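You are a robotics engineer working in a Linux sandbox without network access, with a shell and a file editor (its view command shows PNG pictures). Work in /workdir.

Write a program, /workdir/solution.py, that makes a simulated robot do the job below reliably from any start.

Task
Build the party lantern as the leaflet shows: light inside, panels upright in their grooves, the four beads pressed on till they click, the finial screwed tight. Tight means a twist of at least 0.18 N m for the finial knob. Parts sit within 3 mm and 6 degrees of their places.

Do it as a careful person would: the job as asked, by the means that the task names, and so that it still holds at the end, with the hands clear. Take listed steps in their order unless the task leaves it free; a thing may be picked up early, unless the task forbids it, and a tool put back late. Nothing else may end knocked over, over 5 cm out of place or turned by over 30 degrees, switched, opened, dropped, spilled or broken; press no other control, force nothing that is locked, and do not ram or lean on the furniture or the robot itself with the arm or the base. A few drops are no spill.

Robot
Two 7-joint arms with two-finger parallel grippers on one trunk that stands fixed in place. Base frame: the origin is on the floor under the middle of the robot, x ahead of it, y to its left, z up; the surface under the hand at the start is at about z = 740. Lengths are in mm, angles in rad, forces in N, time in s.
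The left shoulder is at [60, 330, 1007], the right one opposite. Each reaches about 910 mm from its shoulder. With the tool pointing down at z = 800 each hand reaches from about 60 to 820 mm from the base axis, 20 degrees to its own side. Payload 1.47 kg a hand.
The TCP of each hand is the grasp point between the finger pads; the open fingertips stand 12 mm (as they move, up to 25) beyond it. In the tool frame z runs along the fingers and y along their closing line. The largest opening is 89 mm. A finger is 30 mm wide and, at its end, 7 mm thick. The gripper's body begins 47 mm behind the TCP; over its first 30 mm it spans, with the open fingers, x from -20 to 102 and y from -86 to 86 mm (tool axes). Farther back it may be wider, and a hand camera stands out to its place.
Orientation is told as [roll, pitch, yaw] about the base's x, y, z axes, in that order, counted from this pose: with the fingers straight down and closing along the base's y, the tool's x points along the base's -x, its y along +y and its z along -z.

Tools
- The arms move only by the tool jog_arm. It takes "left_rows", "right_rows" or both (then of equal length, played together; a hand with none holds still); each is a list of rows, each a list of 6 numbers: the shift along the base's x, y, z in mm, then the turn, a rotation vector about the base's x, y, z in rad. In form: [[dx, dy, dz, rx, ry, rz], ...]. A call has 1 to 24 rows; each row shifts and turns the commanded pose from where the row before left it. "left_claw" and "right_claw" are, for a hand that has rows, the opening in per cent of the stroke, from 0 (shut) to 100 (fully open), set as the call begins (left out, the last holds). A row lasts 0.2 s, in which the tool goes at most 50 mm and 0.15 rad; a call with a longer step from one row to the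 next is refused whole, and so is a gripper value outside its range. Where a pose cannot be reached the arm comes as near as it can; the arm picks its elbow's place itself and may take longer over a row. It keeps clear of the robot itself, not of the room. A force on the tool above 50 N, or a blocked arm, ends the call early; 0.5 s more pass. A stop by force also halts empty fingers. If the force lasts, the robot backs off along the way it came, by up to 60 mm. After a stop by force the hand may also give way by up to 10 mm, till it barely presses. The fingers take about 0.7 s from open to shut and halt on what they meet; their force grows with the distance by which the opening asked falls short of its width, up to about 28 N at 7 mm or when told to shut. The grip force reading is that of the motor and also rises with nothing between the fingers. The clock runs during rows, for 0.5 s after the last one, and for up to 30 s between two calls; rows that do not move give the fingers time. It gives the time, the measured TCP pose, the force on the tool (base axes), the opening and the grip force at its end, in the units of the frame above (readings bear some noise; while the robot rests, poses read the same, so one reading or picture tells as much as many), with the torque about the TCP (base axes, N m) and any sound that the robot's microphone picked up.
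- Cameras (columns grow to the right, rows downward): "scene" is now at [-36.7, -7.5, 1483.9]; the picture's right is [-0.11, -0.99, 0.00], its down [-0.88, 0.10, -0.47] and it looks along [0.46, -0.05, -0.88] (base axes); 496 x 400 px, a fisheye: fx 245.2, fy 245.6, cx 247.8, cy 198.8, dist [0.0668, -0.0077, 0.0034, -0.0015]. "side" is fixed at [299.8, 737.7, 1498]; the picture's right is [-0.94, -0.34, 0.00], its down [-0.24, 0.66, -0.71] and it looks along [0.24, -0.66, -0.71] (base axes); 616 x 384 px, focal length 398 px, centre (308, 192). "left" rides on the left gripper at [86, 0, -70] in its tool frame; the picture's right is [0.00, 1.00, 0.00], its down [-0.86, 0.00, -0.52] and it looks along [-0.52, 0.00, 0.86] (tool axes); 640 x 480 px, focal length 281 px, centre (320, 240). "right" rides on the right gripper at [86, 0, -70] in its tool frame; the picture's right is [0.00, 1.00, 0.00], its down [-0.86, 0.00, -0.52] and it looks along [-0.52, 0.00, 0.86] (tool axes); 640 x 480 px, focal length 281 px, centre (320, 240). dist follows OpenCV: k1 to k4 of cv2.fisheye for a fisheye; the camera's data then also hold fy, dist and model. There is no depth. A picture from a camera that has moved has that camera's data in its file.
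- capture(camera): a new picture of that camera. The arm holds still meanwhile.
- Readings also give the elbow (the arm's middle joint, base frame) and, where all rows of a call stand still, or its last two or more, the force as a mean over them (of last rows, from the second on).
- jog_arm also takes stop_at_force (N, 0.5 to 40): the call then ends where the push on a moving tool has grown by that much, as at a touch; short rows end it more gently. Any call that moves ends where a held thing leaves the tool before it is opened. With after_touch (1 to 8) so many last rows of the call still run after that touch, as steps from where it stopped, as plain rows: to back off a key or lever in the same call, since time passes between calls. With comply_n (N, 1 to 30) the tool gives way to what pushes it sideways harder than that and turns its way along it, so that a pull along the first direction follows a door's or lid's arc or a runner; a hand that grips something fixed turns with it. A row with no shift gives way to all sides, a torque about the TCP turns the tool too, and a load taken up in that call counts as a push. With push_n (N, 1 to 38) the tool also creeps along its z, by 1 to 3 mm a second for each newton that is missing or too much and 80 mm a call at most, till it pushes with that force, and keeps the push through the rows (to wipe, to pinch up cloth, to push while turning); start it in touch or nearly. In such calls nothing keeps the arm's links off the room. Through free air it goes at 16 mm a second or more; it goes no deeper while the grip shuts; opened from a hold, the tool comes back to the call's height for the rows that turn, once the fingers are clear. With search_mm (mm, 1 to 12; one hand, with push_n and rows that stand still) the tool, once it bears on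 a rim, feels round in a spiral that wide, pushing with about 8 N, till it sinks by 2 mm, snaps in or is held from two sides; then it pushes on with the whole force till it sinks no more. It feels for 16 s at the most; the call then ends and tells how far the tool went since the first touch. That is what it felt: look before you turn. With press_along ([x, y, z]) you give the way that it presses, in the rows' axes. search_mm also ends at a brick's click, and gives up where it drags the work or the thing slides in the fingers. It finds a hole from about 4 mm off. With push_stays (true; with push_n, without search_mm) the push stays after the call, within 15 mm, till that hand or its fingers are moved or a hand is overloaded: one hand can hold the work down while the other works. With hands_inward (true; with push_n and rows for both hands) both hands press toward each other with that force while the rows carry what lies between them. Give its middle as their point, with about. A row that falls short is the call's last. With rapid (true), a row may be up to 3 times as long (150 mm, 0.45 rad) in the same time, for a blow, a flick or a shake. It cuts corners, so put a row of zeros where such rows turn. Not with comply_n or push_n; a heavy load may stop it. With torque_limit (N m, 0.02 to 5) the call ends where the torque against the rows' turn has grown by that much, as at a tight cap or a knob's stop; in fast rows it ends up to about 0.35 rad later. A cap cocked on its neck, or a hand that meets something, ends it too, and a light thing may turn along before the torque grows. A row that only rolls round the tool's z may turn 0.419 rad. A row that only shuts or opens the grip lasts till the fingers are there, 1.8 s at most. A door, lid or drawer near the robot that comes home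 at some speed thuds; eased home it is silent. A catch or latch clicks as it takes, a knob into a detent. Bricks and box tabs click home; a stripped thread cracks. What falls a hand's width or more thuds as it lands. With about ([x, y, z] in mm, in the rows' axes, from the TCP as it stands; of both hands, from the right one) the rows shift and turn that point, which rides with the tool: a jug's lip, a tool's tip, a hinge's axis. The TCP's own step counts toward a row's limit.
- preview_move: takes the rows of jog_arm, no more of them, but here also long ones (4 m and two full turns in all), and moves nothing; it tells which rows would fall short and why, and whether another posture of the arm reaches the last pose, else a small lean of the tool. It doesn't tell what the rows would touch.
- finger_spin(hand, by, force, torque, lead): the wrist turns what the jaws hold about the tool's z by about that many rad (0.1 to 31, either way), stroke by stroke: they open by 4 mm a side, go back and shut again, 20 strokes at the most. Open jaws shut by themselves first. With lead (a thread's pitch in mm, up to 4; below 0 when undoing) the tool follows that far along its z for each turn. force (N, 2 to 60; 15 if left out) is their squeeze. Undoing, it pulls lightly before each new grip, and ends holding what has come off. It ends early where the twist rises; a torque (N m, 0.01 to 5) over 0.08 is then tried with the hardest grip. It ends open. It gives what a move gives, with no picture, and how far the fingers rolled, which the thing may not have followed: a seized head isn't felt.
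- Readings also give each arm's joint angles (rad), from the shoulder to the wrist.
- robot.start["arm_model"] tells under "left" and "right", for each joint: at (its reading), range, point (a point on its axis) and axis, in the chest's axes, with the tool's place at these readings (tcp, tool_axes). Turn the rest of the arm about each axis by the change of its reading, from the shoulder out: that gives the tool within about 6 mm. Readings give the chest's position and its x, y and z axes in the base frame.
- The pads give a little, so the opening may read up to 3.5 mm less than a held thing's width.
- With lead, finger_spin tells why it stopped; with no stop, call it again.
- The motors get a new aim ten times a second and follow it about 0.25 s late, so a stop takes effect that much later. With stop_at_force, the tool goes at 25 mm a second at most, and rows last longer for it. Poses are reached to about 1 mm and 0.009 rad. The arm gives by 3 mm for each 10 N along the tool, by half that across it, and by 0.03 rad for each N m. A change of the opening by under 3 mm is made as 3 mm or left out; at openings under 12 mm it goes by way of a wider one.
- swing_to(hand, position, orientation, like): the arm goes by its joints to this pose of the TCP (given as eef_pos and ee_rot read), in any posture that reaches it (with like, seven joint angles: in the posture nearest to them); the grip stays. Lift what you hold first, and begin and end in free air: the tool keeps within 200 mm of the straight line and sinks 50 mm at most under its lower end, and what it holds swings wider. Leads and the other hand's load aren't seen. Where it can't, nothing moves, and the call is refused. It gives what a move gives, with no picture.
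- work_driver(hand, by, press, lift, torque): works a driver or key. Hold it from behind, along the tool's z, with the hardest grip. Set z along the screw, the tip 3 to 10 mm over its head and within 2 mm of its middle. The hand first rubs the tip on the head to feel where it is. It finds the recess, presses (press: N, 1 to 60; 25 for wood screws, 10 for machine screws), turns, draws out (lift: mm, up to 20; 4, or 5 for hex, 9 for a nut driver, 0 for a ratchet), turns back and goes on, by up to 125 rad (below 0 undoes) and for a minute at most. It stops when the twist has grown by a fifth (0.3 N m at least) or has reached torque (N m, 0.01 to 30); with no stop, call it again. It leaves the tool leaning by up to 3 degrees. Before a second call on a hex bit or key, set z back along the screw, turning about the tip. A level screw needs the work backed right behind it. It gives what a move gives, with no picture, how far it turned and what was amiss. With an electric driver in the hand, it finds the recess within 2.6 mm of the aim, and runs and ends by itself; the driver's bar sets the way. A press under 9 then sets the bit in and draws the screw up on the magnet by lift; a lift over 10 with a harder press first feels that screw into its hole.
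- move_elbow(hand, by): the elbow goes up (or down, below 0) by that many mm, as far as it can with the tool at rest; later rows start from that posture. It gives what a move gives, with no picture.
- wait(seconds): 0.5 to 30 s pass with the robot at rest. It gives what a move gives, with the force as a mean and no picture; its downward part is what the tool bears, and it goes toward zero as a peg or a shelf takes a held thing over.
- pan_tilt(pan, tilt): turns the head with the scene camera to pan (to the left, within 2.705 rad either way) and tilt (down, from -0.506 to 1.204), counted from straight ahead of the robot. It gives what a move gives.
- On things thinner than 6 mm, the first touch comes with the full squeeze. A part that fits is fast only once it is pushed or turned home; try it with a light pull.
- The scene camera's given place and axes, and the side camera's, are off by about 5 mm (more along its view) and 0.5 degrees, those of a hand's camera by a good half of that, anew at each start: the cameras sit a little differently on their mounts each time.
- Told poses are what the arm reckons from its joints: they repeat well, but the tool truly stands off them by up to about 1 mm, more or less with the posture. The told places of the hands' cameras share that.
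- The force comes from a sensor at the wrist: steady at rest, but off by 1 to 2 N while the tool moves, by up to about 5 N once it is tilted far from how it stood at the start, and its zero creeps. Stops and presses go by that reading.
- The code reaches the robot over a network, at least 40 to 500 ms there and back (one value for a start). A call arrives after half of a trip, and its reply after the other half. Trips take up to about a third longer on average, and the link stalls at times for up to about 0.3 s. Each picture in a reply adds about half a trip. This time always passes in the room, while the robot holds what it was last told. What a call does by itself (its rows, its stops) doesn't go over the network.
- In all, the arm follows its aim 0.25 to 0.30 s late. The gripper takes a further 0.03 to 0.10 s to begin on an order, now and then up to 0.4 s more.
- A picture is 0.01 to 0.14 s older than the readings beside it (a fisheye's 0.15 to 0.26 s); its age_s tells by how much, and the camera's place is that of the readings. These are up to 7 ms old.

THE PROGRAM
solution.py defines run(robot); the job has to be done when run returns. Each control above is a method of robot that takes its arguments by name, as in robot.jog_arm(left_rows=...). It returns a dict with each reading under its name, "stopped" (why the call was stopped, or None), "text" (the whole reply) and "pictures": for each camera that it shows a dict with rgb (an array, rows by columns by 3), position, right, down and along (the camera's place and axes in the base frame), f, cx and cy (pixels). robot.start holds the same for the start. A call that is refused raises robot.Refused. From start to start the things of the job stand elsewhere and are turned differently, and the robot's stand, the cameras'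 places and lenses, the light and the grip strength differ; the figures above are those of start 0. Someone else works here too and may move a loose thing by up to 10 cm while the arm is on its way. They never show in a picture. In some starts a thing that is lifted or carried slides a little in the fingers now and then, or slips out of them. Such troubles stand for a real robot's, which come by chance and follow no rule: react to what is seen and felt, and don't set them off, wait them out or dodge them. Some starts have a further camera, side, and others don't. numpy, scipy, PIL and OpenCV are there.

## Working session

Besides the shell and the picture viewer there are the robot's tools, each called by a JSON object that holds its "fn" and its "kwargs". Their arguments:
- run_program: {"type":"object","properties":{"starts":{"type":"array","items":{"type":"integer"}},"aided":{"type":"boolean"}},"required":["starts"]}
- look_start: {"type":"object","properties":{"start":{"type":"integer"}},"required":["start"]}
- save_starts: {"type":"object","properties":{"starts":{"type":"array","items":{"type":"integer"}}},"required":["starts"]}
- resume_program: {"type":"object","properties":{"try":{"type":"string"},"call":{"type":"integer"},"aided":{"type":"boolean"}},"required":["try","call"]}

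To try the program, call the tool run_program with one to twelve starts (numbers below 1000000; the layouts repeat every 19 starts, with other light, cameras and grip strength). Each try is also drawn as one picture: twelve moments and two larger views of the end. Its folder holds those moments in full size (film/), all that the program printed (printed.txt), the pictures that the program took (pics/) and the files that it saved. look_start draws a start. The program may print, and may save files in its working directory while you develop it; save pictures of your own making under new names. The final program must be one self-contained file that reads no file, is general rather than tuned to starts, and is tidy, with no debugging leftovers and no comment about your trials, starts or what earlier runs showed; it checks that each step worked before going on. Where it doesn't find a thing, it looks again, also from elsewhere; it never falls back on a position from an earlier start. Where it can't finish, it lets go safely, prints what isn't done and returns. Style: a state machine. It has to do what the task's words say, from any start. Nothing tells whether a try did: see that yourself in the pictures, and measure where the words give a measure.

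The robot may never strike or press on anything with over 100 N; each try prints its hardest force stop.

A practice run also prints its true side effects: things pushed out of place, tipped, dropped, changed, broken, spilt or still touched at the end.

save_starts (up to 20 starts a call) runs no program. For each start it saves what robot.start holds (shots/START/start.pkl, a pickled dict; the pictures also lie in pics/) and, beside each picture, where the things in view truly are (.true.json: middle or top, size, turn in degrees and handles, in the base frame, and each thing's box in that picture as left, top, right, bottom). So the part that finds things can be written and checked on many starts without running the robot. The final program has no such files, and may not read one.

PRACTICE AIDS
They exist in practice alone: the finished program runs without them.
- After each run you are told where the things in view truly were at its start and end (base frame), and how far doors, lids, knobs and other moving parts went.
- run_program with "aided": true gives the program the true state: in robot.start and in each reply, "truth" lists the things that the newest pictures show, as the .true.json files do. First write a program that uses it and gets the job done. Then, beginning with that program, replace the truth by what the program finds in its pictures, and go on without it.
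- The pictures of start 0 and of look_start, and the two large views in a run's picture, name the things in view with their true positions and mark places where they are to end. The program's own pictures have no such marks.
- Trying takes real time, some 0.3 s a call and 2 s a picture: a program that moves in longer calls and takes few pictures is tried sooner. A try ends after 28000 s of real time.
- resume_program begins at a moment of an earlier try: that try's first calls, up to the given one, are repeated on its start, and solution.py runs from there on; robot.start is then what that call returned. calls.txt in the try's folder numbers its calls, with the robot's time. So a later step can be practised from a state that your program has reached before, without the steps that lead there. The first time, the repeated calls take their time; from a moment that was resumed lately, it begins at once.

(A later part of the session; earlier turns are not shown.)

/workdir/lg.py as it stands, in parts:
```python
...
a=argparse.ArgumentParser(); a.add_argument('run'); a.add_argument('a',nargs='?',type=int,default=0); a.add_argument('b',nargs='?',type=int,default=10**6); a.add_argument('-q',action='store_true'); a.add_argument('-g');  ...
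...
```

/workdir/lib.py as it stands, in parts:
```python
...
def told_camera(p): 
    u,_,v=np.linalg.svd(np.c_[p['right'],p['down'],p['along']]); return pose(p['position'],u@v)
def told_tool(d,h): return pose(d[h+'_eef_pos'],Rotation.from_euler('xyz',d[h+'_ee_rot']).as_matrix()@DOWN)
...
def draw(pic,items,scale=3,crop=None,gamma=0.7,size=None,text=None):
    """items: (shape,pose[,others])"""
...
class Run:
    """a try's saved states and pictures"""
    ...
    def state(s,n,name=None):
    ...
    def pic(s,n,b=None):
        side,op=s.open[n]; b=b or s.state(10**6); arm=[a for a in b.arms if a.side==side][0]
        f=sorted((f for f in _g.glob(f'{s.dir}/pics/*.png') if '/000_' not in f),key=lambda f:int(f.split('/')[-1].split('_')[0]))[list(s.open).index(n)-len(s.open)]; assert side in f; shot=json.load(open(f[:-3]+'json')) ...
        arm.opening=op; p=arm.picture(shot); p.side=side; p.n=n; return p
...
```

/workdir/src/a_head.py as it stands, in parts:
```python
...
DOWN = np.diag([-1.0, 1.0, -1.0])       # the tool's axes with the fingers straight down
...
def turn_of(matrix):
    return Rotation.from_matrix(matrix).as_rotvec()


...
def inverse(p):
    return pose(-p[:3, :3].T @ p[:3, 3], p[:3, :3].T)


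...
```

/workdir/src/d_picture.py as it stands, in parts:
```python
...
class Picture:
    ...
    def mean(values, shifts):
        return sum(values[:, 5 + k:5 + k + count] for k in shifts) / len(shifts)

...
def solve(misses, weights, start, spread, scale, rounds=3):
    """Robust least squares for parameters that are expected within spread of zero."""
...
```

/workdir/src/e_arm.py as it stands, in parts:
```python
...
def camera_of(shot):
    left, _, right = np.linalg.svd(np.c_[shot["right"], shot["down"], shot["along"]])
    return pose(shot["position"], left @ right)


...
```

```bash
cd /workdir && for s in 8 13 16 15 17; do python3 lg.py 011_start$s -w 330 -g 'finger_spin|torque_limit|before|after' | cut -c1-330; done
```

```text
# 011_start8
491 491 finger_spin hand=right by=31 force=20 torque=0.25 lead=1.25 -> t949.7 [386.4 -23.3 1008.2] [-0.002 0 1.3] F[1.3 -0.3 -0.7] T[0.05 0.21 -0.02] o38.2 TEXT fingers rolled: 17.628 / strokes: 7
493 493 finger_spin hand=right by=31 force=20 torque=0.25 lead=1.25 -> t1010.6 [386.7 -23.2 1005.0] [-0.003 -0.009 1.1] F[1.4 -0.1 -0.9] T[0.02 0.22 -0.01] o38.2 TEXT fingers rolled: 15.882 / strokes: 6
495 495 finger_spin hand=right by=31 force=20 torque=0.25 lead=1.25 -> t1045.3 [387.4 -23.1 1004.9] [0.007 0.012 -2.4] F[0.8 -0.5 -0.8] T[0.06 0.13 0] o38.2 STOP the twist at the wrist rose to the torque asked for TEXT fingers rolled: 4.032 / strokes: 4
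498  before [0.01 0.18 0] (387.2,-23.0,1005.0 y-79.5 t0.3)
499 499 R[0 0 0 0 0 -0.84]x24 torque_limit=0.12 -> t1051.3 [387.4 -22.9 1005.0] [0.002 0.005 -1.5] F[0.9 -0.8 -0.3] T[0.16 0.14 -0.02] o25.7 STOP stopped in row 4 (right hand): the torque grew by the amount asked; th
499  after [0.16 0.14 -0.02] (387.4,-22.9,1005.0 y-83.8 t0.3)
503  before [0.02 0.17 -0.02] (387.2,-22.6,1005.0 y-79.5 t0.2)
504 504 R[0 0 0 0 0 -0.84]x24 torque_limit=0.22 -> t1057.2 [387.1 -22.6 1005.0] [0 -0.005 -1.4] F[1.3 -0.3 -0.8] T[0.07 0.21 -0.02] o25.4 STOP stopped in row 3 (right hand): the torque grew by the amount asked; th
504  after [0.07 0.21 -0.02] (387.1,-22.6,1005.0 y-81.5 t0.3)
# 011_start13
611 611 finger_spin hand=right by=31 force=20 torque=0.25 lead=1.25 -> t1076.3 [533.7 25.8 1009.8] [-0.005 -0.007 0.873] F[-0.4 0.1 -0.1] T[-0.02 -0.09 0] o38.5 TEXT fingers rolled: 19.199 / strokes: 7
613 613 finger_spin hand=right by=31 force=20 torque=0.25 lead=1.25 -> t1136.1 [531.9 27.1 1007.4] [0.002 -0.007 1.0] F[-0.5 0 -0.1] T[0 -0.1 -0.01] o38.5 TEXT fingers rolled: 15.533 / strokes: 6
615 615 finger_spin hand=right by=31 force=20 torque=0.25 lead=1.25 -> t1160.6 [531.3 28.1 1007.1] [-0.004 -0.005 2.1] F[-0.2 0.5 0] T[-0.07 -0.05 -0.01] o38.5 STOP the twist at the wrist rose to the torque asked for TEXT fingers rolled: 2.304 / strokes: 3
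618  before [-0.02 -0.09 -0.01] (530.8,28.5,1007.7 y-85.7 t0.1)
619 619 R[0 0 0 0 0 -0.84]x24 torque_limit=0.12 -> t1168.3 [531.3 28.5 1007.7] [-0.002 -0.002 -1.6] F[-0.4 0.7 -0.1] T[-0.04 -0.06 -0.02] o25.2 STOP stopped in row 4 (right hand): the torque grew by the amount asked; th
619  after [-0.04 -0.06 -0.02] (531.3,28.5,1007.7 y-89.3 t0.2)
623  before [-0.01 -0.1 -0.01] (531.2,28.5,1007.6 y-85.4 t0.2)
624 624 R[0 0 0 0 0 -0.84]x24 torque_limit=0.22 -> t1173.5 [531.8 28.3 1007.6] [-0.002 -0.002 -1.6] F[-0.3 0.1 0.2] T[-0.06 -0.02 -0.03] o25.2 STOP stopped in row 4 (right hand): the torque grew by the amount asked; th
624  after [-0.06 -0.02 -0.03] (531.8,28.3,1007.6 y-91.5 t0.2)
# 011_start16
484 484 finger_spin hand=left by=31 force=20 torque=0.25 lead=1.25 -> t794.2 [577.9 85.0 1008.3] [0.003 -0.007 -0.018] F[-0.5 0 0.1] T[0.01 -0.07 -0.01] o38.7 TEXT fingers rolled: 18.85 / strokes: 7
486 486 finger_spin hand=left by=31 force=20 torque=0.25 lead=1.25 -> t855.3 [577.5 84.4 1007.4] [-0.005 0 -0.194] F[-0.2 0.3 0] T[-0.02 -0.03 0] o38.7 TEXT fingers rolled: 15.882 / strokes: 6
488 488 finger_spin hand=left by=31 force=20 torque=0.25 lead=1.25 -> t879.6 [578.1 83.9 1006.6] [0 -0.002 0.831] F[-0.4 0.3 0.2] T[-0.03 -0.05 -0.01] o38.7 STOP the twist at the wrist rose to the torque asked for TEXT fingers rolled: 2.339 / strokes: 3
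491  before [0.02 -0.07 0] (578.2,83.9,1007.2 y-147.8 t0.1)
492 492 L[0 0 0 0 0 -0.84]x24 torque_limit=0.12 -> t887.2 [578.4 83.5 1007.0] [-0.002 0.003 -2.6] F[-0.3 0.1 0] T[0 -0.01 -0.03] o25.5 STOP stopped in row 4 (left hand): the torque grew by the amount asked; the
492  after [0 -0.01 -0.03] (578.4,83.5,1007.0 y-151.5 t0.2)
496  before [0.01 0.02 -0.01] (578.6,83.6,1007.1 y-148.0 t0.3)
497 497 L[0 0 0 0 0 -0.84]x24 torque_limit=0.22 -> t892.4 [578.7 83.9 1007.1] [-0.002 0.004 -2.7] F[-0.5 0.3 0.1] T[0.04 -0.03 0] o25.2 STOP stopped in row 5 (left hand): the torque grew by the amount asked; the
497  after [0.04 -0.03 0] (578.7,83.9,1007.1 y-155.4 t0.3)
# 011_start15
467 467 finger_spin hand=right by=31 force=20 torque=0.25 lead=1.25 -> t812.2 [578.2 12.4 1012.3] [-0.005 0.005 1.1] F[1.0 -0.1 -0.1] T[0.05 0.14 -0.02] o38.8 TEXT fingers rolled: 7.453 / strokes: 10
471  before [0.04 0.15 -0.02] (577.7,13.3,1012.8 y-89.8 t0.1)
472 472 R[0 0 0 0 0 -0.84]x24 torque_limit=0.12 -> t826.3 [578.6 12.5 1012.6] [0 0 -2.4] F[2.1 -0.3 0.1] T[0.02 0.19 0] o25.6
472  after [0.02 0.19 0] (578.6,12.5,1012.6 y-138.2 t0.0)
476  before [0.04 0.15 -0.02] (577.4,12.4,1012.6 y-89.8 t0.1)
477 477 R[0 0 0 0 0 -0.84]x24 torque_limit=0.22 -> t836.7 [578.1 12.5 1012.6] [0.002 -0.002 -2.4] F[1.2 -0.2 0.2] T[0.04 0.19 0] o25.6
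477  after [0.04 0.19 0] (578.1,12.5,1012.6 y-138.0 t0.2)
# 011_start17
500 500 finger_spin hand=right by=31 force=20 torque=0.25 lead=1.25 -> t860.0 [457.8 86.9 1009.0] [0.002 -0.007 1.4] F[0.3 -1.0 0.7] T[0.16 0.06 0] o38.7 TEXT fingers rolled: 8.343 / strokes: 9
504  before [0.15 0.06 0] (457.6,86.9,1009.0 y-76.1 t0.2)
505 505 R[0 0 0 0 0 -0.84]x24 torque_limit=0.12 -> t874.0 [457.1 87.0 1008.8] [0.004 0 -2.2] F[0.1 -0.9 0.8] T[0.18 0.05 0.01] o26.0
505  after [0.18 0.05 0.01] (457.1,87.0,1008.8 y-124.4 t0.2)
509  before [0.18 0.05 0.01] (457.6,86.9,1008.8 y-76.3 t0.3)
510 510 R[0 0 0 0 0 -0.84]x24 torque_limit=0.22 -> t884.3 [457.1 87.0 1008.7] [0.004 0 -2.2] F[-0.1 -0.5 0.8] T[0.15 0 0.03] o25.3
510  after [0.15 0 0.03] (457.1,87.0,1008.7 y-124.6 t0.2)
```

```bash
cd /workdir && grep -n "^== approach" runs/011_start18/log.txt | tail -3; python3 lg.py 011_start18 212 262 -w 215
```

```text
351:== approach call 146 clock 268 real 1319 cpu 44 panel 11 tries 0
407:== approach call 171 clock 314 real 1625 cpu 50 panel 10 tries 0
464:== approach call 198 clock 361 real 1926 cpu 55 panel 9 tries 0
# 011_start18
212 L[0 0 -136.6 0 0 0]x18 saf=6 -> t387.2 [422.4 -15.8 962.8] [-0.002 0 2.8] F[0.2 0 1.6] T[-0.07 0.01 -0.01] o3.7 STOP stopped in row 13 (left hand): the force on the tool changed by as muc
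 lowered 101.41 [0.2 0 1.6]
 TRUTH lantern base [439.0, 35.0, 822.0] y-22.0 t0.0 | battery light [440.0, 35.0, 792.0] y20.0 t0.0 | lantern post [367.0, 5.0, 816.0] y-110.0 t0.0 | blossom panel [421.0, -16.0, 921.0] y-22.0 t1.0 | blossom panel 
 held (-1.7,0.0,93.4 y-0.1 t0.1) 0.91 0.36 217
 lantern (439.8,36.5,748.4 y-21.8 t0.3) 0.73 990
 seated 101.05
214 L[0 0 0 0 0 0]x2 push_n=10  search_mm=3 -> t406.0 [423.3 -15.7 961.2] [0 0.019 2.8] F[-4.0 1.8 8.1] T[0 0.09 -0.01] o3.7 TEXT the left tool went since the first touch: [1.2, 0.0, -1.4]
 searched 99.37 [-4.0 1.8 8.1]
215 L[0 0 -101.9 0 0 0]x7 saf=6 -> t407.4 [424.4 -15.7 960.6] [-0.002 0.018 2.8] F[0 0.1 -0.2] T[-0.04 -0.01 -0.02] o3.7 STOP stopped in row 2 (left hand): the force on the tool changed by as much
 lowered 98.77 [0 0.1 -0.2]
 TRUTH lantern post [470.0, -37.0, 816.0] y-21.0 t0.0 | lantern post [368.0, 4.0, 816.0] y-110.0 t0.0 | lantern post [408.0, 106.0, 816.0] y-113.0 t0.0 | blossom panel [426.0, -17.0, 920.0] y-19.0 t6.0 | blossom pan
 held (-2.7,-0.1,93.6 y-0.0 t0.1) 0.81 0.00 219
 lantern (439.7,36.0,748.8 y-21.3 t0.2) 0.81 977
 seated 98.78
 TROUBLE the panel stops 99 mm short of its place
== recover call 216 clock 407 real 2336 cpu 60 panel 9 tries 2
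217 L[0 0 35.2 0 0 0]x1 saf=15 -> t411.3 [424.9 -14.6 996.5] [0 0.019 2.8] F[0 0.1 -0.2] T[-0.03 -0.01 -0.02] o3.7
== carry call 217 clock 411 real 2365 cpu 60 panel 9 tries 2
218 L[-1.7 -0.761 0.507 0.004 0.018 -0.04]x2 -> t412.4 [423.2 -15.3 996.9] [0.003 -0.002 2.8] F[0.2 -0.1 -0.1] T[0.01 0.04 -0.02] o3.7
== line_up call 218 clock 412 real 2370 cpu 60 panel 9 tries 2
 TRUTH blossom panel [423.0, -16.0, 956.0] y-21.0 t5.0
 held (-3.2,-0.0,95.0 y-0.1 t0.1) 0.85 0.02 218
 lantern (439.6,36.0,748.7 y-21.3 t0.3) 0.80 913
 error [-2.0 -0.946 0.585 0.048 -1.2 -0.549]
220 L[-2.0 -0.946 0 0 0 0]x1 -> t414.9 [421.2 -16.3 997.1] [0.003 -0.002 2.8] F[0.3 0 -0.3] T[-0.01 0.06 -0.02] o3.7
221 L[2.3 0 0 0 0 0]x1 -> t415.9 [423.1 -16.2 996.7] [0.003 -0.002 2.8] F[-0.1 0 -0.4] T[-0.02 -0.01 -0.02] o3.7
 settled [0.358 -0.199 1.0 2.1 -3.0 -0.361]
== seat call 221 clock 416 real 2388 cpu 61 panel 9 tries 2
222 L[0 0 -135.5 0 0 0]x18 saf=6 -> t418.4 [424.0 -16.7 982.3] [0.003 0 2.8] F[0.2 0.1 0] T[-0.07 -0.01 -0.02] o3.7 STOP stopped in row 7 (left hand): the force on the tool changed by as much
 lowered 118.55 [0.2 0.1 0]
 TRUTH lantern post [408.0, 106.0, 816.0] y-112.0 t0.0 | blossom panel [424.0, -18.0, 941.0] y-21.0 t5.0
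 held (-3.9,-0.1,95.7 y0.0 t0.1) 0.86 0.13 231
 lantern (439.7,35.8,748.6 y-21.3 t0.2) 0.81 957
 seated 118.01
224 L[0 0 0 0 0 0]x2 push_n=10  search_mm=3 -> t426.4 [425.1 -11.9 957.6] [-0.003 0.005 2.8] F[0 0.1 1.0] T[0.02 0.05 -0.01] o3.7 STOP stopped in row 2 (left hand): it sank and bears again, or is held from TEXT the 
 searched 93.24 [0 0.1 1.0]
225 L[0 0 -95.7 0 0 0]x6 saf=6 -> t427.6 [425.4 -12.2 957.6] [-0.002 0.007 2.8] F[0.3 0 0.8] T[-0.02 0.01 -0.02] o3.7 STOP stopped in row 1 (left hand): the force on the tool changed by as much
 lowered 93.23 [0.3 0 0.8]
 TRUTH lantern base [439.0, 34.0, 822.0] y-22.0 t0.0 | lantern post [471.0, -37.0, 816.0] y-21.0 t0.0 | blossom panel [426.0, -13.0, 917.0] y-20.0 t7.0
 held (-4.4,0.0,95.7 y-0.2 t0.1) 0.81 0.05 206
 lantern (439.8,35.8,748.9 y-21.2 t0.2) 0.82 950
 seated 93.32
 TROUBLE the panel stops 93 mm short of its place
== recover call 226 clock 428 real 2517 cpu 63 panel 9 tries 3
227 L[0 0 40.7 0 0 0]x1 saf=15 -> t431.5 [425.1 -11.8 998.4] [-0.002 0.007 2.8] F[0.2 0.3 -0.4] T[-0.06 0.03 -0.02] o3.7
== carry call 227 clock 432 real 2548 cpu 63 panel 9 tries 3
228 L[-0.924 -5.0 0.35 0.001 0.007 -0.021]x2 -> t432.6 [424.3 -17.2 998.0] [-0.002 -0.002 2.8] F[0.2 0 -0.3] T[-0.01 0.03 -0.01] o3.7
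== line_up call 228 clock 433 real 2554 cpu 63 panel 9 tries 3
 TRUTH blossom panel [425.0, -18.0, 957.0] y-21.0 t6.0
 held (-4.8,-0.1,96.8 y-0.1 t0.1) 0.83 0.17 228
 lantern (439.7,35.9,748.6 y-21.2 t0.2) 0.79 914
 error [-1.5 -0.391 1.3 -3.7 -0.334 -2.9]
230 L[-1.5 0 0 0 0 0]x1 -> t435.2 [423.3 -17.0 999.3] [0 -0.002 2.8] F[0.2 0.2 -0.2] T[-0.04 0.04 -0.02] o3.7
231 L[1.6 0 0 0 0 0]x1 -> t436.2 [424.5 -17.1 999.1] [-0.002 -0.002 2.8] F[0 0 -0.1] T[-0.01 0 -0.02] o3.7
 settled [0.348 -0.427 0.347 -2.6 -1.1 -3.5]
== seat call 231 clock 436 real 2573 cpu 65 panel 9 tries 3
232 L[0 0 -136.2 0 0 0]x18 saf=6 -> t438.7 [424.6 -17.6 981.0] [0 -0.002 2.8] F[-0.3 0.2 0.7] T[-0.04 0.05 -0.02] o3.7 STOP stopped in row 7 (left hand): the force on the tool changed by as much
 lowered 115.55 [-0.3 0.2 0.7]
 TRUTH battery light [440.0, 34.0, 792.0] y20.0 t0.0 | blossom panel [425.0, -18.0, 941.0] y-21.0 t6.0
 held (-5.3,-0.2,97.1 y0.1 t0.1) 0.86 0.16 230
 lantern (439.8,35.8,748.7 y-21.2 t0.3) 0.81 944
 seated 115.66
234 L[0 0 0 0 0 0]x2 push_n=10  search_mm=3 -> t450.6 [421.7 -13.1 955.8] [-0.007 0.012 2.8] F[0 0.1 0.7] T[-0.01 0 0] o3.7 STOP stopped in row 2 (left hand): it sank and bears again, or is held from TEXT the left t
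 searched 89.91 [0 0.1 0.7]
235 L[0 0 -92.4 0 0 0]x6 saf=6 -> t451.8 [421.6 -13.5 955.7] [-0.005 0.012 2.8] F[-0.1 0.3 0.4] T[-0.03 0.02 -0.01] o3.7 STOP stopped in row 1 (left hand): the force on the tool changed by as much
 lowered 89.81 [-0.1 0.3 0.4]
 TRUTH lantern base [439.0, 34.0, 822.0] y-21.0 t0.0 | lantern post [368.0, 3.0, 816.0] y-110.0 t0.0 | blossom panel [423.0, -15.0, 915.0] y-19.0 t9.0 | blossom panel [388.0, 55.0, 819.0] y69.0 t0.0
 held (-6.1,-0.3,96.7 y0.1 t0.0) 0.80 0.00 218
 lantern (440.1,35.7,748.7 y-21.2 t0.3) 0.79 987
 seated 90.26
 TROUBLE the panel stops 90 mm short of its place
== recover call 236 clock 452 real 2755 cpu 67 panel 9 tries 4
237 L[0 0 43.7 0 0 0]x1 saf=15 -> t455.9 [421.8 -13.5 1000.0] [-0.005 0.012 2.8] F[0.1 -0.1 -0.3] T[-0.01 0.01 -0.02] o3.7
== carry call 237 clock 456 real 2789 cpu 67 panel 9 tries 4
238 L[4.7 -4.7 -0.083 -0.001 0.013 -0.045]x2 -> t457.0 [426.4 -17.7 999.2] [-0.003 0 2.8] F[0 -0.1 -0.1] T[-0.01 0.02 -0.01] o3.7
== line_up call 238 clock 457 real 2796 cpu 67 panel 9 tries 4
 TRUTH blossom panel [428.0, -19.0, 959.0] y-21.0 t8.0
 held (-6.4,-0.3,96.7 y0.1 t0.0) 0.81 0.01 228
 lantern (439.7,35.8,748.6 y-21.2 t0.2) 0.79 921
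 error [-2.5 -0.657 -0.184 -5.5 3.6 -2.7]
240 L[-2.5 -0.657 0 0 0 0]x1 -> t459.3 [424.0 -18.9 998.9] [-0.003 0 2.8] F[0.2 0 -0.1] T[-0.01 0.04 -0.02] o3.7
241 L[2.0 0.584 0 0 0 0]x1 -> t460.3 [426.4 -18.5 998.8] [-0.003 0 2.8] F[0.3 0.1 -0.2] T[-0.02 0.06 -0.01] o3.7
 settled [-0.367 0.184 0.466 -2.8 1.1 -3.1]
 held (-6.9,-0.3,96.3 y0.1 t0.0) 0.81 0.00 230
 lantern (439.8,35.7,748.6 y-21.2 t0.2) 0.77 920
 error [-1.9 -0.335 -0.077 -5.5 3.8 -2.1]
243 L[-1.9 0 0 0 0 0]x1 -> t462.8 [423.8 -17.9 998.6] [-0.003 0 2.8] F[-0.1 0.1 -0.2] T[-0.02 -0.01 -0.01] o3.7
244 L[2.8 -0.778 0 0 0 0]x1 -> t463.8 [427.4 -18.4 999.1] [-0.003 0 2.8] F[0.1 -0.1 -0.4] T[0 0.01 -0.01] o3.7
245 L[-0.772 0 0 0 0 0]x1 -> t464.7 [425.9 -19.4 998.6] [-0.003 0 2.8] F[0.3 -0.1 -0.1] T[0.01 0.04 -0.02] o3.7
246 L[0.722 0.722 0 0 0 0]x1 -> t465.7 [426.3 -18.3 998.6] [-0.003 0 2.8] F[0.2 -0.2 -0.2] T[0.01 0.03 -0.02] o3.7
 settled [0.328 -0.366 0.355 -2.8 1.1 -2.9]
== seat call 246 clock 466 real 2844 cpu 69 panel 9 tries 4
247 L[0 0 -136.1 0 0 0]x18 saf=6 -> t468.4 [427.5 -18.8 980.1] [-0.003 0 2.8] F[-0.2 0.2 0.8] T[-0.04 0.05 -0.02] o3.7 STOP stopped in row 8 (left hand): the force on the tool changed by as much
 lowered 115.14 [-0.2 0.2 0.8]
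 TRUTH blossom panel [429.0, -20.0, 940.0] y-21.0 t8.0
 held (-7.4,-0.3,95.9 y0.1 t0.0) 0.78 0.01 235
 lantern (440.1,35.6,748.6 y-21.1 t0.2) 0.79 951
 seated 115.57
249 L[0 0 0 0 0 0]x2 push_n=10  search_mm=3 -> t479.8 [425.1 -13.5 955.2] [-0.004 0.01 2.8] F[-0.1 0.1 0.9] T[-0.03 0.02 -0.01] o3.7 STOP stopped in row 2 (left hand): it sank and bears again, or is held from TEXT t
 searched 90.58 [-0.1 0.1 0.9]
250 L[0 0 -93.1 0 0 0]x6 saf=6 -> t481.0 [425.4 -13.7 955.2] [-0.004 0.01 2.8] F[0.1 0.2 0.4] T[-0.05 0.01 -0.02] o3.7 STOP stopped in row 1 (left hand): the force on the tool changed by as much
 lowered 90.58 [0.1 0.2 0.4]
 TRUTH lantern base [440.0, 34.0, 822.0] y-21.0 t0.0 | lantern post [471.0, -37.0, 816.0] y-22.0 t0.0 | lantern post [369.0, 3.0, 816.0] y-110.0 t0.0 | blossom panel [427.0, -15.0, 915.0] y-19.0 t10.0
 held (-7.8,-0.3,95.4 y0.1 t0.0) 0.74 0.01 225
 lantern (440.0,35.5,748.7 y-21.1 t0.2) 0.80 963
 seated 91.01
 TROUBLE the panel stops 91 mm short of its place
== recover call 251 clock 481 real 3027 cpu 72 panel 9 tries 5
252 L[0 0 43.0 0 0 0]x1 saf=15 -> t484.8 [425.2 -13.2 998.0] [-0.004 0.01 2.8] F[0 0.1 -0.1] T[-0.03 0.01 -0.02] o3.7
== carry call 252 clock 485 real 3055 cpu 72 panel 9 tries 5
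253 L[2.4 -5.3 -0.157 -0 0.011 -0.038]x2 -> t486.0 [427.8 -19.4 997.5] [-0.002 0.002 2.8] F[0.4 -0.1 -0.1] T[0 0.07 -0.02] o3.7
== line_up call 253 clock 486 real 3060 cpu 72 panel 9 tries 5
 TRUTH blossom panel [429.0, -21.0, 958.0] y-21.0 t9.0
 held (-8.1,-0.3,95.0 y0.1 t0.0) 0.77 0.00 237
 lantern (440.2,35.5,748.5 y-21.0 t0.2) 0.80 918
 error [-1.8 0.041 -0.107 -3.1 4.4 1.5]
255 L[-1.8 0 0 0 0 0]x1 -> t488.2 [426.4 -18.8 997.6] [-0.002 0.002 2.8] F[0.3 0.1 -0.2] T[-0.03 0.05 -0.01] o3.7
256 L[1.7 0 0 0 0 0]x1 -> t489.1 [427.6 -19.2 997.4] [-0.002 0.002 2.8] F[0 0.3 -0.2] T[-0.07 0.01 -0.01] o3.7
 settled [0.502 -0.089 0.104 -1.1 2.6 2.1]
== seat call 256 clock 489 real 3076 cpu 72 panel 9 tries 5
257 L[0 0 -136.4 0 0 0]x18 saf=6 -> t491.9 [427.9 -19.6 978.9] [-0.002 0.002 2.8] F[-0.4 0.1 1.0] T[0 0.05 -0.01] o3.7 STOP stopped in row 8 (left hand): the force on the tool changed by as much
 lowered 115.40 [-0.4 0.1 1.0]
 TRUTH battery light [440.0, 34.0, 792.0] y21.0 t0.0 | blossom panel [430.0, -21.0, 939.0] y-21.0 t10.0
 held (-8.4,-0.3,94.7 y0.1 t0.0) 0.74 0.03 238
 lantern (439.9,35.5,748.4 y-21.1 t0.2) 0.80 944
 seated 115.68
259 L[0 0 0 0 0 0]x2 push_n=10  search_mm=3 -> t503.2 [428.6 -14.4 954.8] [-0.007 0.012 2.8] F[-0.2 0.4 1.0] T[-0.02 0.04 -0.01] o3.7 STOP stopped in row 2 (left hand): it sank and bears again, or is held from TEXT 
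 searched 91.48 [-0.2 0.4 1.0]
260 L[0 0 -94.0 0 0 0]x6 saf=6 -> t504.4 [428.6 -14.6 954.8] [-0.005 0.012 2.8] F[-0.4 0.1 0.8] T[0.03 0.02 0] o3.7 STOP stopped in row 1 (left hand): the force on the tool changed by as much
 lowered 91.48 [-0.4 0.1 0.8]
 TRUTH lantern post [408.0, 105.0, 816.0] y-112.0 t0.0 | lantern post [511.0, 65.0, 816.0] y-22.0 t0.0 | blossom panel [431.0, -16.0, 915.0] y-19.0 t11.0 | blossom panel [460.0, 86.0, 819.0] y159.0 t0.0
 held (-8.6,-0.4,94.3 y0.1 t0.0) 0.72 0.00 229
 lantern (440.0,35.6,748.7 y-21.0 t0.2) 0.82 951
 seated 91.90
 TROUBLE the panel stops 92 mm short of its place
== recover call 261 clock 504 real 3253 cpu 75 panel 9 tries 6
262 L[0 0 42.1 0 0 0]x1 saf=15 -> t508.7 [429.0 -15.0 996.8] [-0.005 0.014 2.8] F[0.1 -0.1 -0.1] T[-0.02 0.03 -0.01] o3.7
== carry call 262 clock 509 real 3287 cpu 75 panel 9 tries 6
```

```bash
cd /workdir && python3 lg.py 011_start18 198 212 -w 200; cat > /tmp/a.py <<'EOF'
import sys; sys.path.insert(0,'/workdir')
from lib import *
r=Run('011_start18'); ims=[]
ns=[n for n in r.open if 198<=n<=232]; print(ns)
for n in ns[1:8]:
    b=r.state(n+1); p=r.pic(n); held=b.held if b.held is not None else inverse(b.plan.hold.tool)
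    ims.append(draw(p,[(b.thing.kind.shape,p.tool@held)],crop=[280,110,360,470],size=1000,text=str(n)))
cv2.imwrite('v/a.png',np.hstack(ims)[...,::-1])
EOF
python3 /tmp/a.py
```

```text
# 011_start18
 plan panel left 0.69 lean 0.00 0.00 (309.4,285.4,841.5 y90.5 t0.0) (419.4,-15.1,860.8 y157.9 t0.3) ok
== approach call 198 clock 361 real 1926 cpu 55 panel 9 tries 0
199 L[-80.9 227.5 -21.2 -0 -0 0.397]x11 c20.22 -> t365.4 [308.4 285.4 893.6] [0.002 -0.005 1.6] F[0.5 -0.2 0] T[0.01 0.06 -0.02] o18.1
 track panel (307.8,284.2,749.1 y90.6 t0.0) 0.86 211 moved 1.98
== grasp call 200 clock 365 real 1936 cpu 55 panel 9 tries 1
201 L[-1.6 -1.2 -8.2 0 -0 0.002]x1 -> t366.8 [306.8 284.2 885.1] [0 -0.005 1.6] F[0.3 -0.1 0] T[-0.01 0.03 0] o18.1
202 L[0 0 -43.8 0 0 0]x4 saf=6 -> t369.6 [306.7 283.8 841.5] [0 -0.005 1.6] F[0.4 -0.1 0] T[0 0.06 0] o18.1
 track panel (308.1,283.5,749.0 y90.6 t0.1) 0.70 279 moved 0.81
204 L[0 0 0 0 0 0]x1 c0.00 -> t371.4 [307.9 284.0 841.8] [-0.007 -0.004 1.6] F[2.8 0 0.1] T[-0.1 -0.17 -0.14] o3.7
205 L[0 0 28.0 0 0 0]x2 saf=20 -> t373.3 [306.5 283.3 869.9] [0 -0.005 1.6] F[0.2 0.4 -0.5] T[-0.08 0.03 -0.02] o3.7
206 L[0 0 25.8 0 -0 -0]x1 -> t374.4 [306.4 283.6 895.2] [0 -0.005 1.6] F[0 0 -0.2] T[-0.01 0 -0.01] o3.7
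 TRUTH blossom panel [307.0, 285.0, 854.0] y-89.0 t0.0
 held (-1.1,0.1,93.0 y-0.2 t0.0) 0.73 0.55 220
== carry call 207 clock 374 real 1988 cpu 56 panel 9 tries 1
208 L[112.6 -299.7 99.9 -0 0 1.2]x16 -> t379.7 [420.0 -16.0 995.5] [-0.002 -0.004 2.8] F[0.7 -0.2 -0.2] T[0.02 0.1 -0.01] o3.7
== line_up call 208 clock 380 real 2013 cpu 56 panel 9 tries 1
 TRUTH blossom panel [419.0, -16.0, 953.0] y-22.0 t0.0
 held (-1.6,0.0,92.9 y-0.1 t0.1) 0.91 0.52 216
 lantern (439.3,36.9,748.5 y-22.1 t0.4) 0.70 940
 error [-0.606 0.736 -0.177 -5.5 -1.4 0.491]
210 L[-0.606 0.736 0 0 0 0]x1 -> t382.3 [419.0 -15.5 995.4] [-0.002 -0.004 2.8] F[0.1 0.1 0.2] T[-0.04 0.02 -0.01] o3.7
211 L[2.3 0 0 0 0 0]x1 -> t383.3 [421.7 -14.9 995.5] [-0.002 -0.005 2.8] F[0.1 -0.1 -0.2] T[-0.01 0.03 0] o3.7
 settled [-0.329 -0.461 -0.118 -3.7 -3.9 0.524]
== seat call 211 clock 383 real 2034 cpu 57 panel 9 tries 1
212 L[0 0 -136.6 0 0 0]x18 saf=6 -> t387.2 [422.4 -15.8 962.8] [-0.002 0 2.8] F[0.2 0 1.6] T[-0.07 0.01 -0.01] o3.7 STOP stopped in row 13 (left hand): the force on the tool changed by as muc
 lowered 101.41 [0.2 0 1.6]
[200, 203, 207, 209, 213, 216, 219, 223, 226, 229]
```

View /workdir/v/a.png

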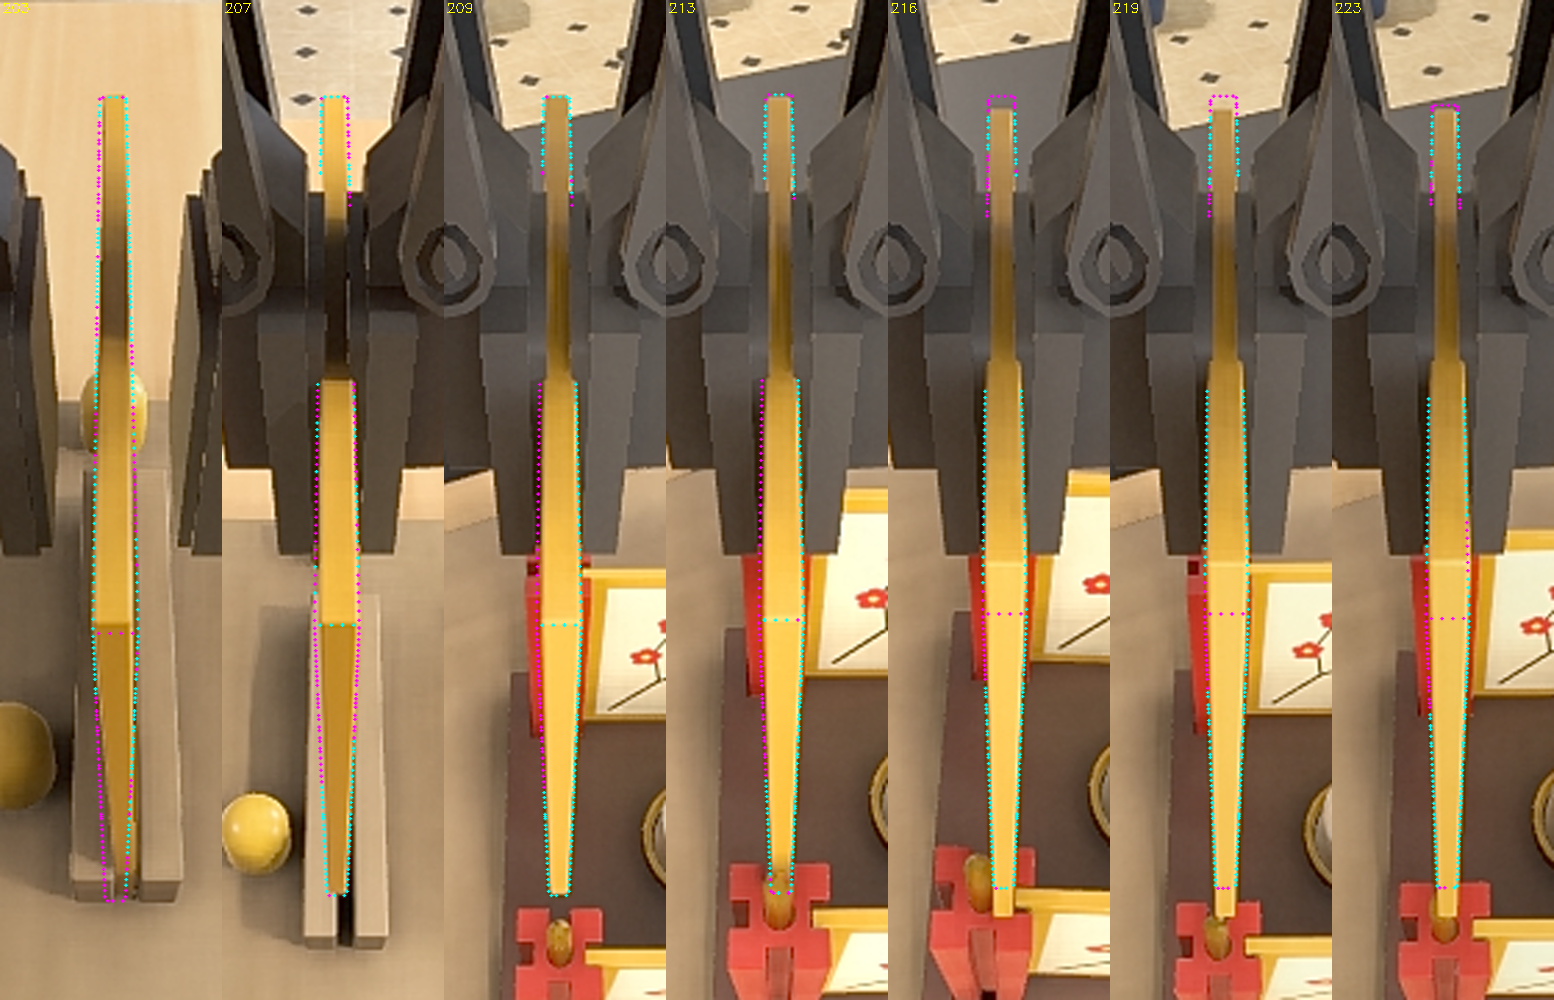

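```bash
cd /workdir && ls runs/011_start18/pics | head -5; cat runs/011_start18/pics/$(ls runs/011_start18/pics | grep json | grep -v true | sed -n 30p); echo; cat > /tmp/a.py <<'EOF'
import sys; sys.path.insert(0,'/workdir')
from lib import *
import re
for name in ('011_start18','011_start16','011_start5'):
  r=Run(name); last={}; D={'left':[],'right':[]}; st=r.state(10**6)
  for l in open(r.dir+'/log.txt'):
    m=re.match(r'(\d+) jog_arm (left|right)_rows=\S*\[([^]]*)\]x(\d+).*-> t\S+ \[([^]]*)\] \[([^]]*)\]',l)
    if m: last[m[2]]=(np.array(m[5].split(),float),np.array(m[6].split(),float),np.linalg.norm(np.array(m[3].split(),float)[:3]),'STOP' in l)
    m=re.match(r'(\d+) capture camera=(left|right)',l)
    if m and m[2] in last:
        p=r.pic(int(m[1]),st); a=last[m[2]]; e=Rotation.from_matrix(p.tool[:3,:3]@DOWN).as_euler('xyz')
        D[m[2]].append(np.r_[int(m[1]),p.tool[:3,3]-a[0],(e-a[1])[:2]*1e3,a[2],a[3]])
  for h in D:
    d=np.array(D[h]); print(name,h,len(d),'rms',np.sqrt((d[:,1:6]**2).mean(0)),'max',np.abs(d[:,1:6]).max(0))
    if name=='011_start18' and h=='left': print(d[(d[:,0]>170)&(d[:,0]<225)])
EOF
python3 /tmp/a.py
```

```text
000_left.json
000_left.png
000_right.json
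000_right.png
000_scene.json
{"position": [439.7, 187.3, 1074.5], "right": [0.9328, -0.3603, 0.003], "down": [-0.31, -0.7983, 0.5163], "along": [-0.1836, -0.4826, -0.8563], "f": 281.0, "cx": 320.0, "cy": 240.0, "age_s": 0.024}
011_start18 left 82 rms [1.52 0.75 0.26 2.09 1.44] max [2.41 1.56 0.79 4.13 3.3 ]
[[173.     1.06   0.79  -0.24  -0.43   0.93 220.59   0.  ]
 [176.     0.78   0.8   -0.36   0.08   2.17  43.8    0.  ]
 [180.     1.02   0.96  -0.01  -1.51   1.59  25.8    0.  ]
 [183.     0.48  -0.95   0.09  -0.99   0.22  68.5    0.  ]
 [188.     0.68  -1.05   0.2   -1.32   0.12   1.     0.  ]
 [193.     0.65  -1.2    0.07  -2.15   0.47 135.5    0.  ]
 [196.     0.64  -1.2   -0.27   0.19  -1.01  55.     0.  ]
 [200.     0.91  -1.3   -0.59  -2.93  -0.14 242.39   0.  ]
 [203.     1.23  -0.99  -0.07  -1.61  -0.35  43.8    0.  ]
 [207.     1.23  -1.12   0.79  -2.36   0.15  25.8    0.  ]
 [209.     1.75  -0.26   0.06  -2.52   0.61 335.38   0.  ]
 [213.     1.54  -0.19   0.07  -1.84   1.2  136.6    1.  ]
 [216.     2.09  -0.1    0.54  -0.8    1.25 101.9    1.  ]
 [219.     2.09  -0.35   0.26  -2.52   0.9    1.93   0.  ]
 [223.     1.76  -0.31   0.05  -1.96   0.23 135.5    1.  ]]
011_start18 right 11 rms [1.48 0.7  0.19 1.1  0.77] max [1.9  1.21 0.44 2.09 1.54]
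011_start16 left 90 rms [1.16 0.71 0.58 1.91 1.52] max [1.83 1.66 3.52 9.01 7.09]
011_start16 right 59 rms [0.89 0.44 0.42 1.68 5.85] max [ 1.61  0.92  1.77  4.25 44.54]
011_start5 left 78 rms [0.55 1.29 0.31 1.64 1.  ] max [1.21 2.   1.02 3.85 2.47]
011_start5 right 26 rms [0.75 1.27 0.27 2.04 1.26] max [1.12 2.13 0.79 4.39 2.57]
```

```bash
cd /workdir && cat > /tmp/a.py <<'EOF'
import sys; sys.path.insert(0,'/workdir')
from lib import *
import re
for name in ('011_start18','011_start16','011_start5','011_start13'):
  r=Run(name); last={}; D={'left':[],'right':[]}; st=r.state(10**6)
  for l in open(r.dir+'/log.txt'):
    m=re.match(r'(\d+) jog_arm (left|right)_rows=\S*\[([^]]*)\]x(\d+).*-> t\S+ \[([^]]*)\] \[([^]]*)\]',l)
    if m: last[m[2]]=(np.array(m[5].split(),float),np.array(m[6].split(),float))
    if 'finger_spin' in l: last={}
    m=re.match(r'(\d+) capture camera=(left|right)',l)
    if m and m[2] in last:
        p=r.pic(int(m[1]),st); D[m[2]].append((p.tool,last[m[2]][0],last[m[2]][1]))
  for h in D:
    A=np.vstack([np.c_[np.eye(3),t[:3,:3]] for t,_,_ in D[h]]); y=np.concatenate([t[:3,3]-q for t,q,_ in D[h]])
    x=np.linalg.solve(A.T@A+1e-1*np.eye(6),A.T@y); res=(y-A@x).reshape(-1,3)
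    e=np.array([(Rotation.from_matrix(t[:3,:3]@DOWN).as_euler('xyz')-q)[:2]*1e3 for t,_,q in D[h]])
    print(name,h,len(D[h]),'base',x[:3],'tool',x[3:],'med res',np.median(np.abs(res),0),'rms',np.sqrt((res**2).mean(0)),'rot med',np.median(e,0))
EOF
python3 /tmp/a.py; python3 - <<'EOF'
import pickle,numpy as np,sys
sys.path.insert(0,'/workdir')
from lib import *
for s in range(0,19,3):
    d=pickle.load(open(f'/workdir/shots/{s}/start.pkl','rb'))
    for h in ('left','right'):
        m=inverse(told_tool(d,h))@told_camera(d['pictures'][h]); print(s,h,m[:3,3],turn_of(m[:3,:3])*1e3,d[h+'_ee_rot'],end=' | ')
    print()
EOF
```

```text
011_start18 left 82 base [ 0.93 -0.   -0.12] tool [ 1.   -0.15 -0.1 ] med res [0.15 0.13 0.15] rms [0.22 0.19 0.26] rot med [-1.9   1.18]
011_start18 right 11 base [ 0.79 -0.04 -0.04] tool [ 1.02 -0.04  0.02] med res [0.13 0.1  0.13] rms [0.14 0.16 0.18] rot med [-1.04  0.05]
011_start16 left 87 base [-0.7   0.3   0.05] tool [-0.67 -0.25  0.07] med res [0.12 0.15 0.15] rms [0.21 0.25 0.29] rot med [-1.53  1.06]
011_start16 right 59 base [-0.76  0.32  0.55] tool [-0.22 -0.04  0.6 ] med res [0.16 0.15 0.18] rms [0.28 0.22 0.41] rot med [-1.33 -0.19]
011_start5 left 78 base [ 0.12  0.82 -0.08] tool [-0.03 -0.71 -0.1 ] med res [0.15 0.14 0.16] rms [0.22 0.21 0.31] rot med [-1.33  0.62]
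011_start5 right 26 base [0.2  0.76 0.56] tool [ 0.16 -0.77  0.48] med res [0.12 0.19 0.11] rms [0.24 0.32 0.25] rot med [-1.67  1.01]
011_start13 left 98 base [-0.06 -0.96  0.11] tool [-0.09  1.    0.01] med res [0.12 0.16 0.15] rms [0.24 0.21 0.35] rot med [0.4  1.41]
011_start13 right 88 base [-0.04 -1.02  0.37] tool [-0.2   1.14  0.29] med res [0.12 0.16 0.13] rms [0.24 0.29 0.29] rot med [1.35 1.39]
0 left [ 85.3   0.2 -70.5] [-424.8  -425.12 1530.23] [0.0, 0.0, 0.0] | 0 right [ 85.2    0.07 -70.3 ] [-425.17 -426.38 1528.45] [0.002, 0.0, -0.002] | 
3 left [ 86.23  -0.4  -70.29] [-427.82 -425.86 1528.65] [0.0, -0.001, 0.0] | 3 right [ 86.   -0.6 -70.2] [-427.38 -425.5  1528.94] [0.0, 0.0, 0.0] | 
6 left [ 86.16   1.27 -70.37] [-426.16 -423.73 1529.65] [0.0, -0.002, 0.002] | 6 right [ 85.9   1.  -70.5] [-426.9  -424.66 1528.52] [0.0, 0.0, 0.0] | 
9 left [ 85.8   0.4 -68.9] [-427.59 -424.96 1527.97] [0.0, 0.0, 0.0] | 9 right [ 87.    0.6 -70.3] [-427.35 -425.62 1526.71] [0.0, 0.0, 0.0] | 
12 left [ 86.76  -0.83 -70.47] [-425.92 -425.57 1528.34] [0.0, -0.002, 0.002] | 12 right [ 86.54  -0.65 -69.93] [-426.54 -426.18 1526.87] [0.0, 0.002, -0.004] | 
15 left [ 87.4   0.3 -70.2] [-425.29 -426.02 1530.57] [0.0, 0.0, 0.0] | 15 right [ 87.4   0.3 -70.5] [-425.08 -426.14 1529.79] [0.0, 0.0, 0.0] | 
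18 left [ 85.34   0.07 -70.13] [-427.53 -425.56 1529.18] [0.0, 0.002, 0.002] | 18 right [ 85.36  -0.17 -70.37] [-426.19 -425.43 1528.21] [0.0, -0.002, -0.002] | 
```

```bash
cd /workdir && cat > /tmp/a.py <<'EOF'
import sys; sys.path.insert(0,'/workdir')
from lib import *
import re
out=[];rots=[]
for s in (18,16,5,13,7,8,0,1):
  r=Run('011_start%d'%s); last={}; D={'left':[],'right':[]}
  fs=sorted((f for f in _g.glob(f'{r.dir}/pics/*.json') if '/000_' not in f and 'true' not in f),key=lambda f:int(f.split('/')[-1].split('_')[0])) if 0 else None
  import glob
  fs=sorted((f for f in glob.glob(f'{r.dir}/pics/*.json') if '/000_' not in f and 'true' not in f),key=lambda f:int(f.split('/')[-1].split('_')[0]))
  idx={n:fs[i-len(r.open)] for i,n in enumerate(r.open)}
  for l in open(r.dir+'/log.txt'):
    m=re.match(r'(\d+) jog_arm (left|right)_rows=\S*\[([^]]*)\]x(\d+).*-> t\S+ \[([^]]*)\] \[([^]]*)\]',l)
    if m: last[m[2]]=(np.array(m[5].split(),float),np.array(m[6].split(),float))
    if 'finger_spin' in l: last={}
    m=re.match(r'(\d+) capture camera=(left|right)',l)
    if m and m[2] in last: D[m[2]].append((camera_of(json.load(open(idx[int(m[1])]))),*last[m[2]]))
  for h in D:
    if len(D[h])<20: continue
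    A=np.vstack([np.c_[np.eye(3),c[:3,:3]][:, :] for c,_,_ in D[h]]); y=np.concatenate([q-c[:3,3] for c,q,_ in D[h]])
    # tcp = cam + Rc@t + b ; b_z fixed at 0
    A=np.delete(A,2,1); x=np.linalg.lstsq(A,y,rcond=None)[0]; res=(y-A@x).reshape(-1,3)
    out.append(x[2:]); print(s,h,'bias',x[:2],'tcp in cam',x[2:],np.sqrt((res**2).mean(0)))
t=np.mean(out,0); print(t)
M=[]
for s in range(19):
    d=pickle.load(open(f'/workdir/shots/{s}/start.pkl','rb'))
    for h in ('left','right'): M.append(inverse(told_tool(d,h))@told_camera(d['pictures'][h]))
R=Rotation.from_matrix([m[:3,:3] for m in M]).mean().as_matrix(); np.set_printoptions(precision=4); print(R, np.mean([m[:3,3] for m in M],0), -R@t, math.asin(-R[0,2]))
EOF
python3 /tmp/a.py; grep -h calibrated runs/011_*/log.txt
```

```text
18 left bias [-0.93  0.  ] tcp in cam [  0.02  37.56 104.69] [0.22 0.19 0.26]
16 left bias [ 0.7 -0.3] tcp in cam [  0.02  37.56 104.66] [0.21 0.25 0.29]
16 right bias [ 0.75 -0.34] tcp in cam [  0.05  37.62 104.64] [0.29 0.22 0.42]
5 left bias [-0.12 -0.83] tcp in cam [  0.07  37.51 104.65] [0.22 0.21 0.31]
5 right bias [-0.19 -0.76] tcp in cam [  0.13  37.41 104.62] [0.25 0.33 0.24]
13 left bias [0.06 0.97] tcp in cam [ -0.09  37.53 104.72] [0.24 0.21 0.35]
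13 right bias [0.05 1.01] tcp in cam [ -0.11  37.47 104.73] [0.24 0.29 0.29]
7 left bias [-0.07 -0.75] tcp in cam [  0.04  37.55 104.59] [0.23 0.24 0.32]
7 right bias [-0.01 -0.78] tcp in cam [  0.09  37.61 104.68] [0.24 0.34 0.21]
8 left bias [0.91 0.42] tcp in cam [ -0.01  37.55 104.75] [0.22 0.27 0.31]
8 right bias [0.83 0.39] tcp in cam [  0.    37.43 104.78] [0.25 0.23 0.31]
0 left bias [-0.93 -0.14] tcp in cam [  0.1   37.54 104.75] [0.23 0.29 0.24]
1 left bias [ 0.82 -0.08] tcp in cam [  0.01  37.51 104.69] [0.23 0.23 0.31]
1 right bias [ 0.84 -0.06] tcp in cam [  0.01  37.48 104.75] [0.21 0.16 0.27]
[  0.02  37.52 104.69]
[[ 0.0001 -0.8558 -0.5174]
 [ 1.     -0.0002  0.0006]
 [-0.0006 -0.5174  0.8558]] [ 86.2805   0.1158 -70.2127] [ 86.2761  -0.0781 -70.1771] 0.5437959671218078
     calibrated left (542.9,142.1,748.4 y1.8 t0.1) 0.85 [3.2 -1.5 -0.039 -3.3 -3.9 -3.9]
     calibrated right (544.1,141.8,749.3 y1.6 t0.0) 0.88 [-4.3 1.9 5.5 0.263 -6.9 -1.9]
     calibrated left (434.1,17.7,747.7 y1.5 t0.0) 0.86 [-4.8 1.6 3.1 -3.2 6.5 3.6]
     calibrated right (433.7,18.3,747.1 y1.5 t0.1) 0.81 [-2.3 -0.032 1.4 5.2 7.5 -6.8]
     calibrated left (640.0,1.2,748.0 y0.2 t0.1) 0.73 [-1.3 -0.052 0.089 -7.3 3.0 -8.0]
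     calibrated right (639.7,1.2,747.7 y0.5 t0.1) 0.74 [2.9 -5.5 -2.0 -5.6 -3.1 -4.2]
     calibrated left (494.5,18.0,746.5 y-24.5 t0.1) 0.59 [0.57 -3.4 1.3 3.1 0.69 30.1]
     calibrated right (494.2,17.2,748.0 y-22.7 t0.1) 0.81 [0.338 -2.2 -2.2 0.511 1.3 -1.5]
     calibrated left (512.6,20.7,748.3 y-8.0 t0.1) 0.83 [2.5 4.3 0.426 13.5 4.0 13.0]
     calibrated right (512.5,21.7,748.3 y-8.0 t0.1) 0.70 [-2.7 2.7 0.514 7.9 -0.737 10.2]
     calibrated left (581.2,9.8,747.3 y-3.4 t0.1) 0.85 [-3.1 -0.54 4.6 1.7 7.7 1.5]
     calibrated right (581.3,9.8,747.6 y-3.3 t0.1) 0.81 [-4.6 -1.8 5.5 -1.3 9.3 -2.5]
     calibrated left (579.3,83.5,748.2 y-1.8 t0.0) 0.82 [1.3 -1.8 -1.5 0.972 -1.5 -4.1]
     calibrated right (579.1,83.9,747.7 y-1.8 t0.1) 0.78 [-2.3 -2.1 1.6 -0.972 5.4 -7.2]
     calibrated left (453.7,87.0,749.0 y-2.7 t0.1) 0.82 [-1.4 2.4 2.8 7.3 -2.6 7.4]
     calibrated right (453.7,88.1,749.1 y-2.4 t0.1) 0.81 [4.1 0.065 -2.1 3.1 -5.6 4.4]
     calibrated left (436.9,33.0,748.6 y-20.4 t0.1) 0.91 [-1.1 0.134 3.1 -2.9 -3.2 0.827]
     calibrated right (437.7,31.8,748.9 y-20.7 t0.1) 0.85 [-1.2 0.428 2.5 0.836 -7.0 -4.1]
     calibrated left (440.1,-49.1,748.4 y0.3 t0.1) 0.87 [1.4 -2.7 -1.5 -3.7 0.637 -7.2]
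     calibrated right (440.3,-49.8,748.5 y0.2 t0.1) 0.77 [-0.1 0.578 3.3 -6.6 -2.8 -4.8]
     calibrated left (439.9,-49.0,748.3 y0.3 t0.0) 0.80 [-5.0 -4.4 1.6 -6.4 0.89 -10.1]
     calibrated right (440.3,-49.3,748.4 y0.2 t0.1) 0.79 [-0.071 -2.5 3.1 2.5 -2.1 -2.5]
     calibrated left (388.2,-22.8,748.4 y7.3 t0.0) 0.87 [-4.1 2.0 2.9 3.4 9.0 -2.8]
     calibrated right (387.7,-22.4,748.1 y7.4 t0.1) 0.88 [0.8 1.1 -3.5 0.482 9.6 -7.1]
```

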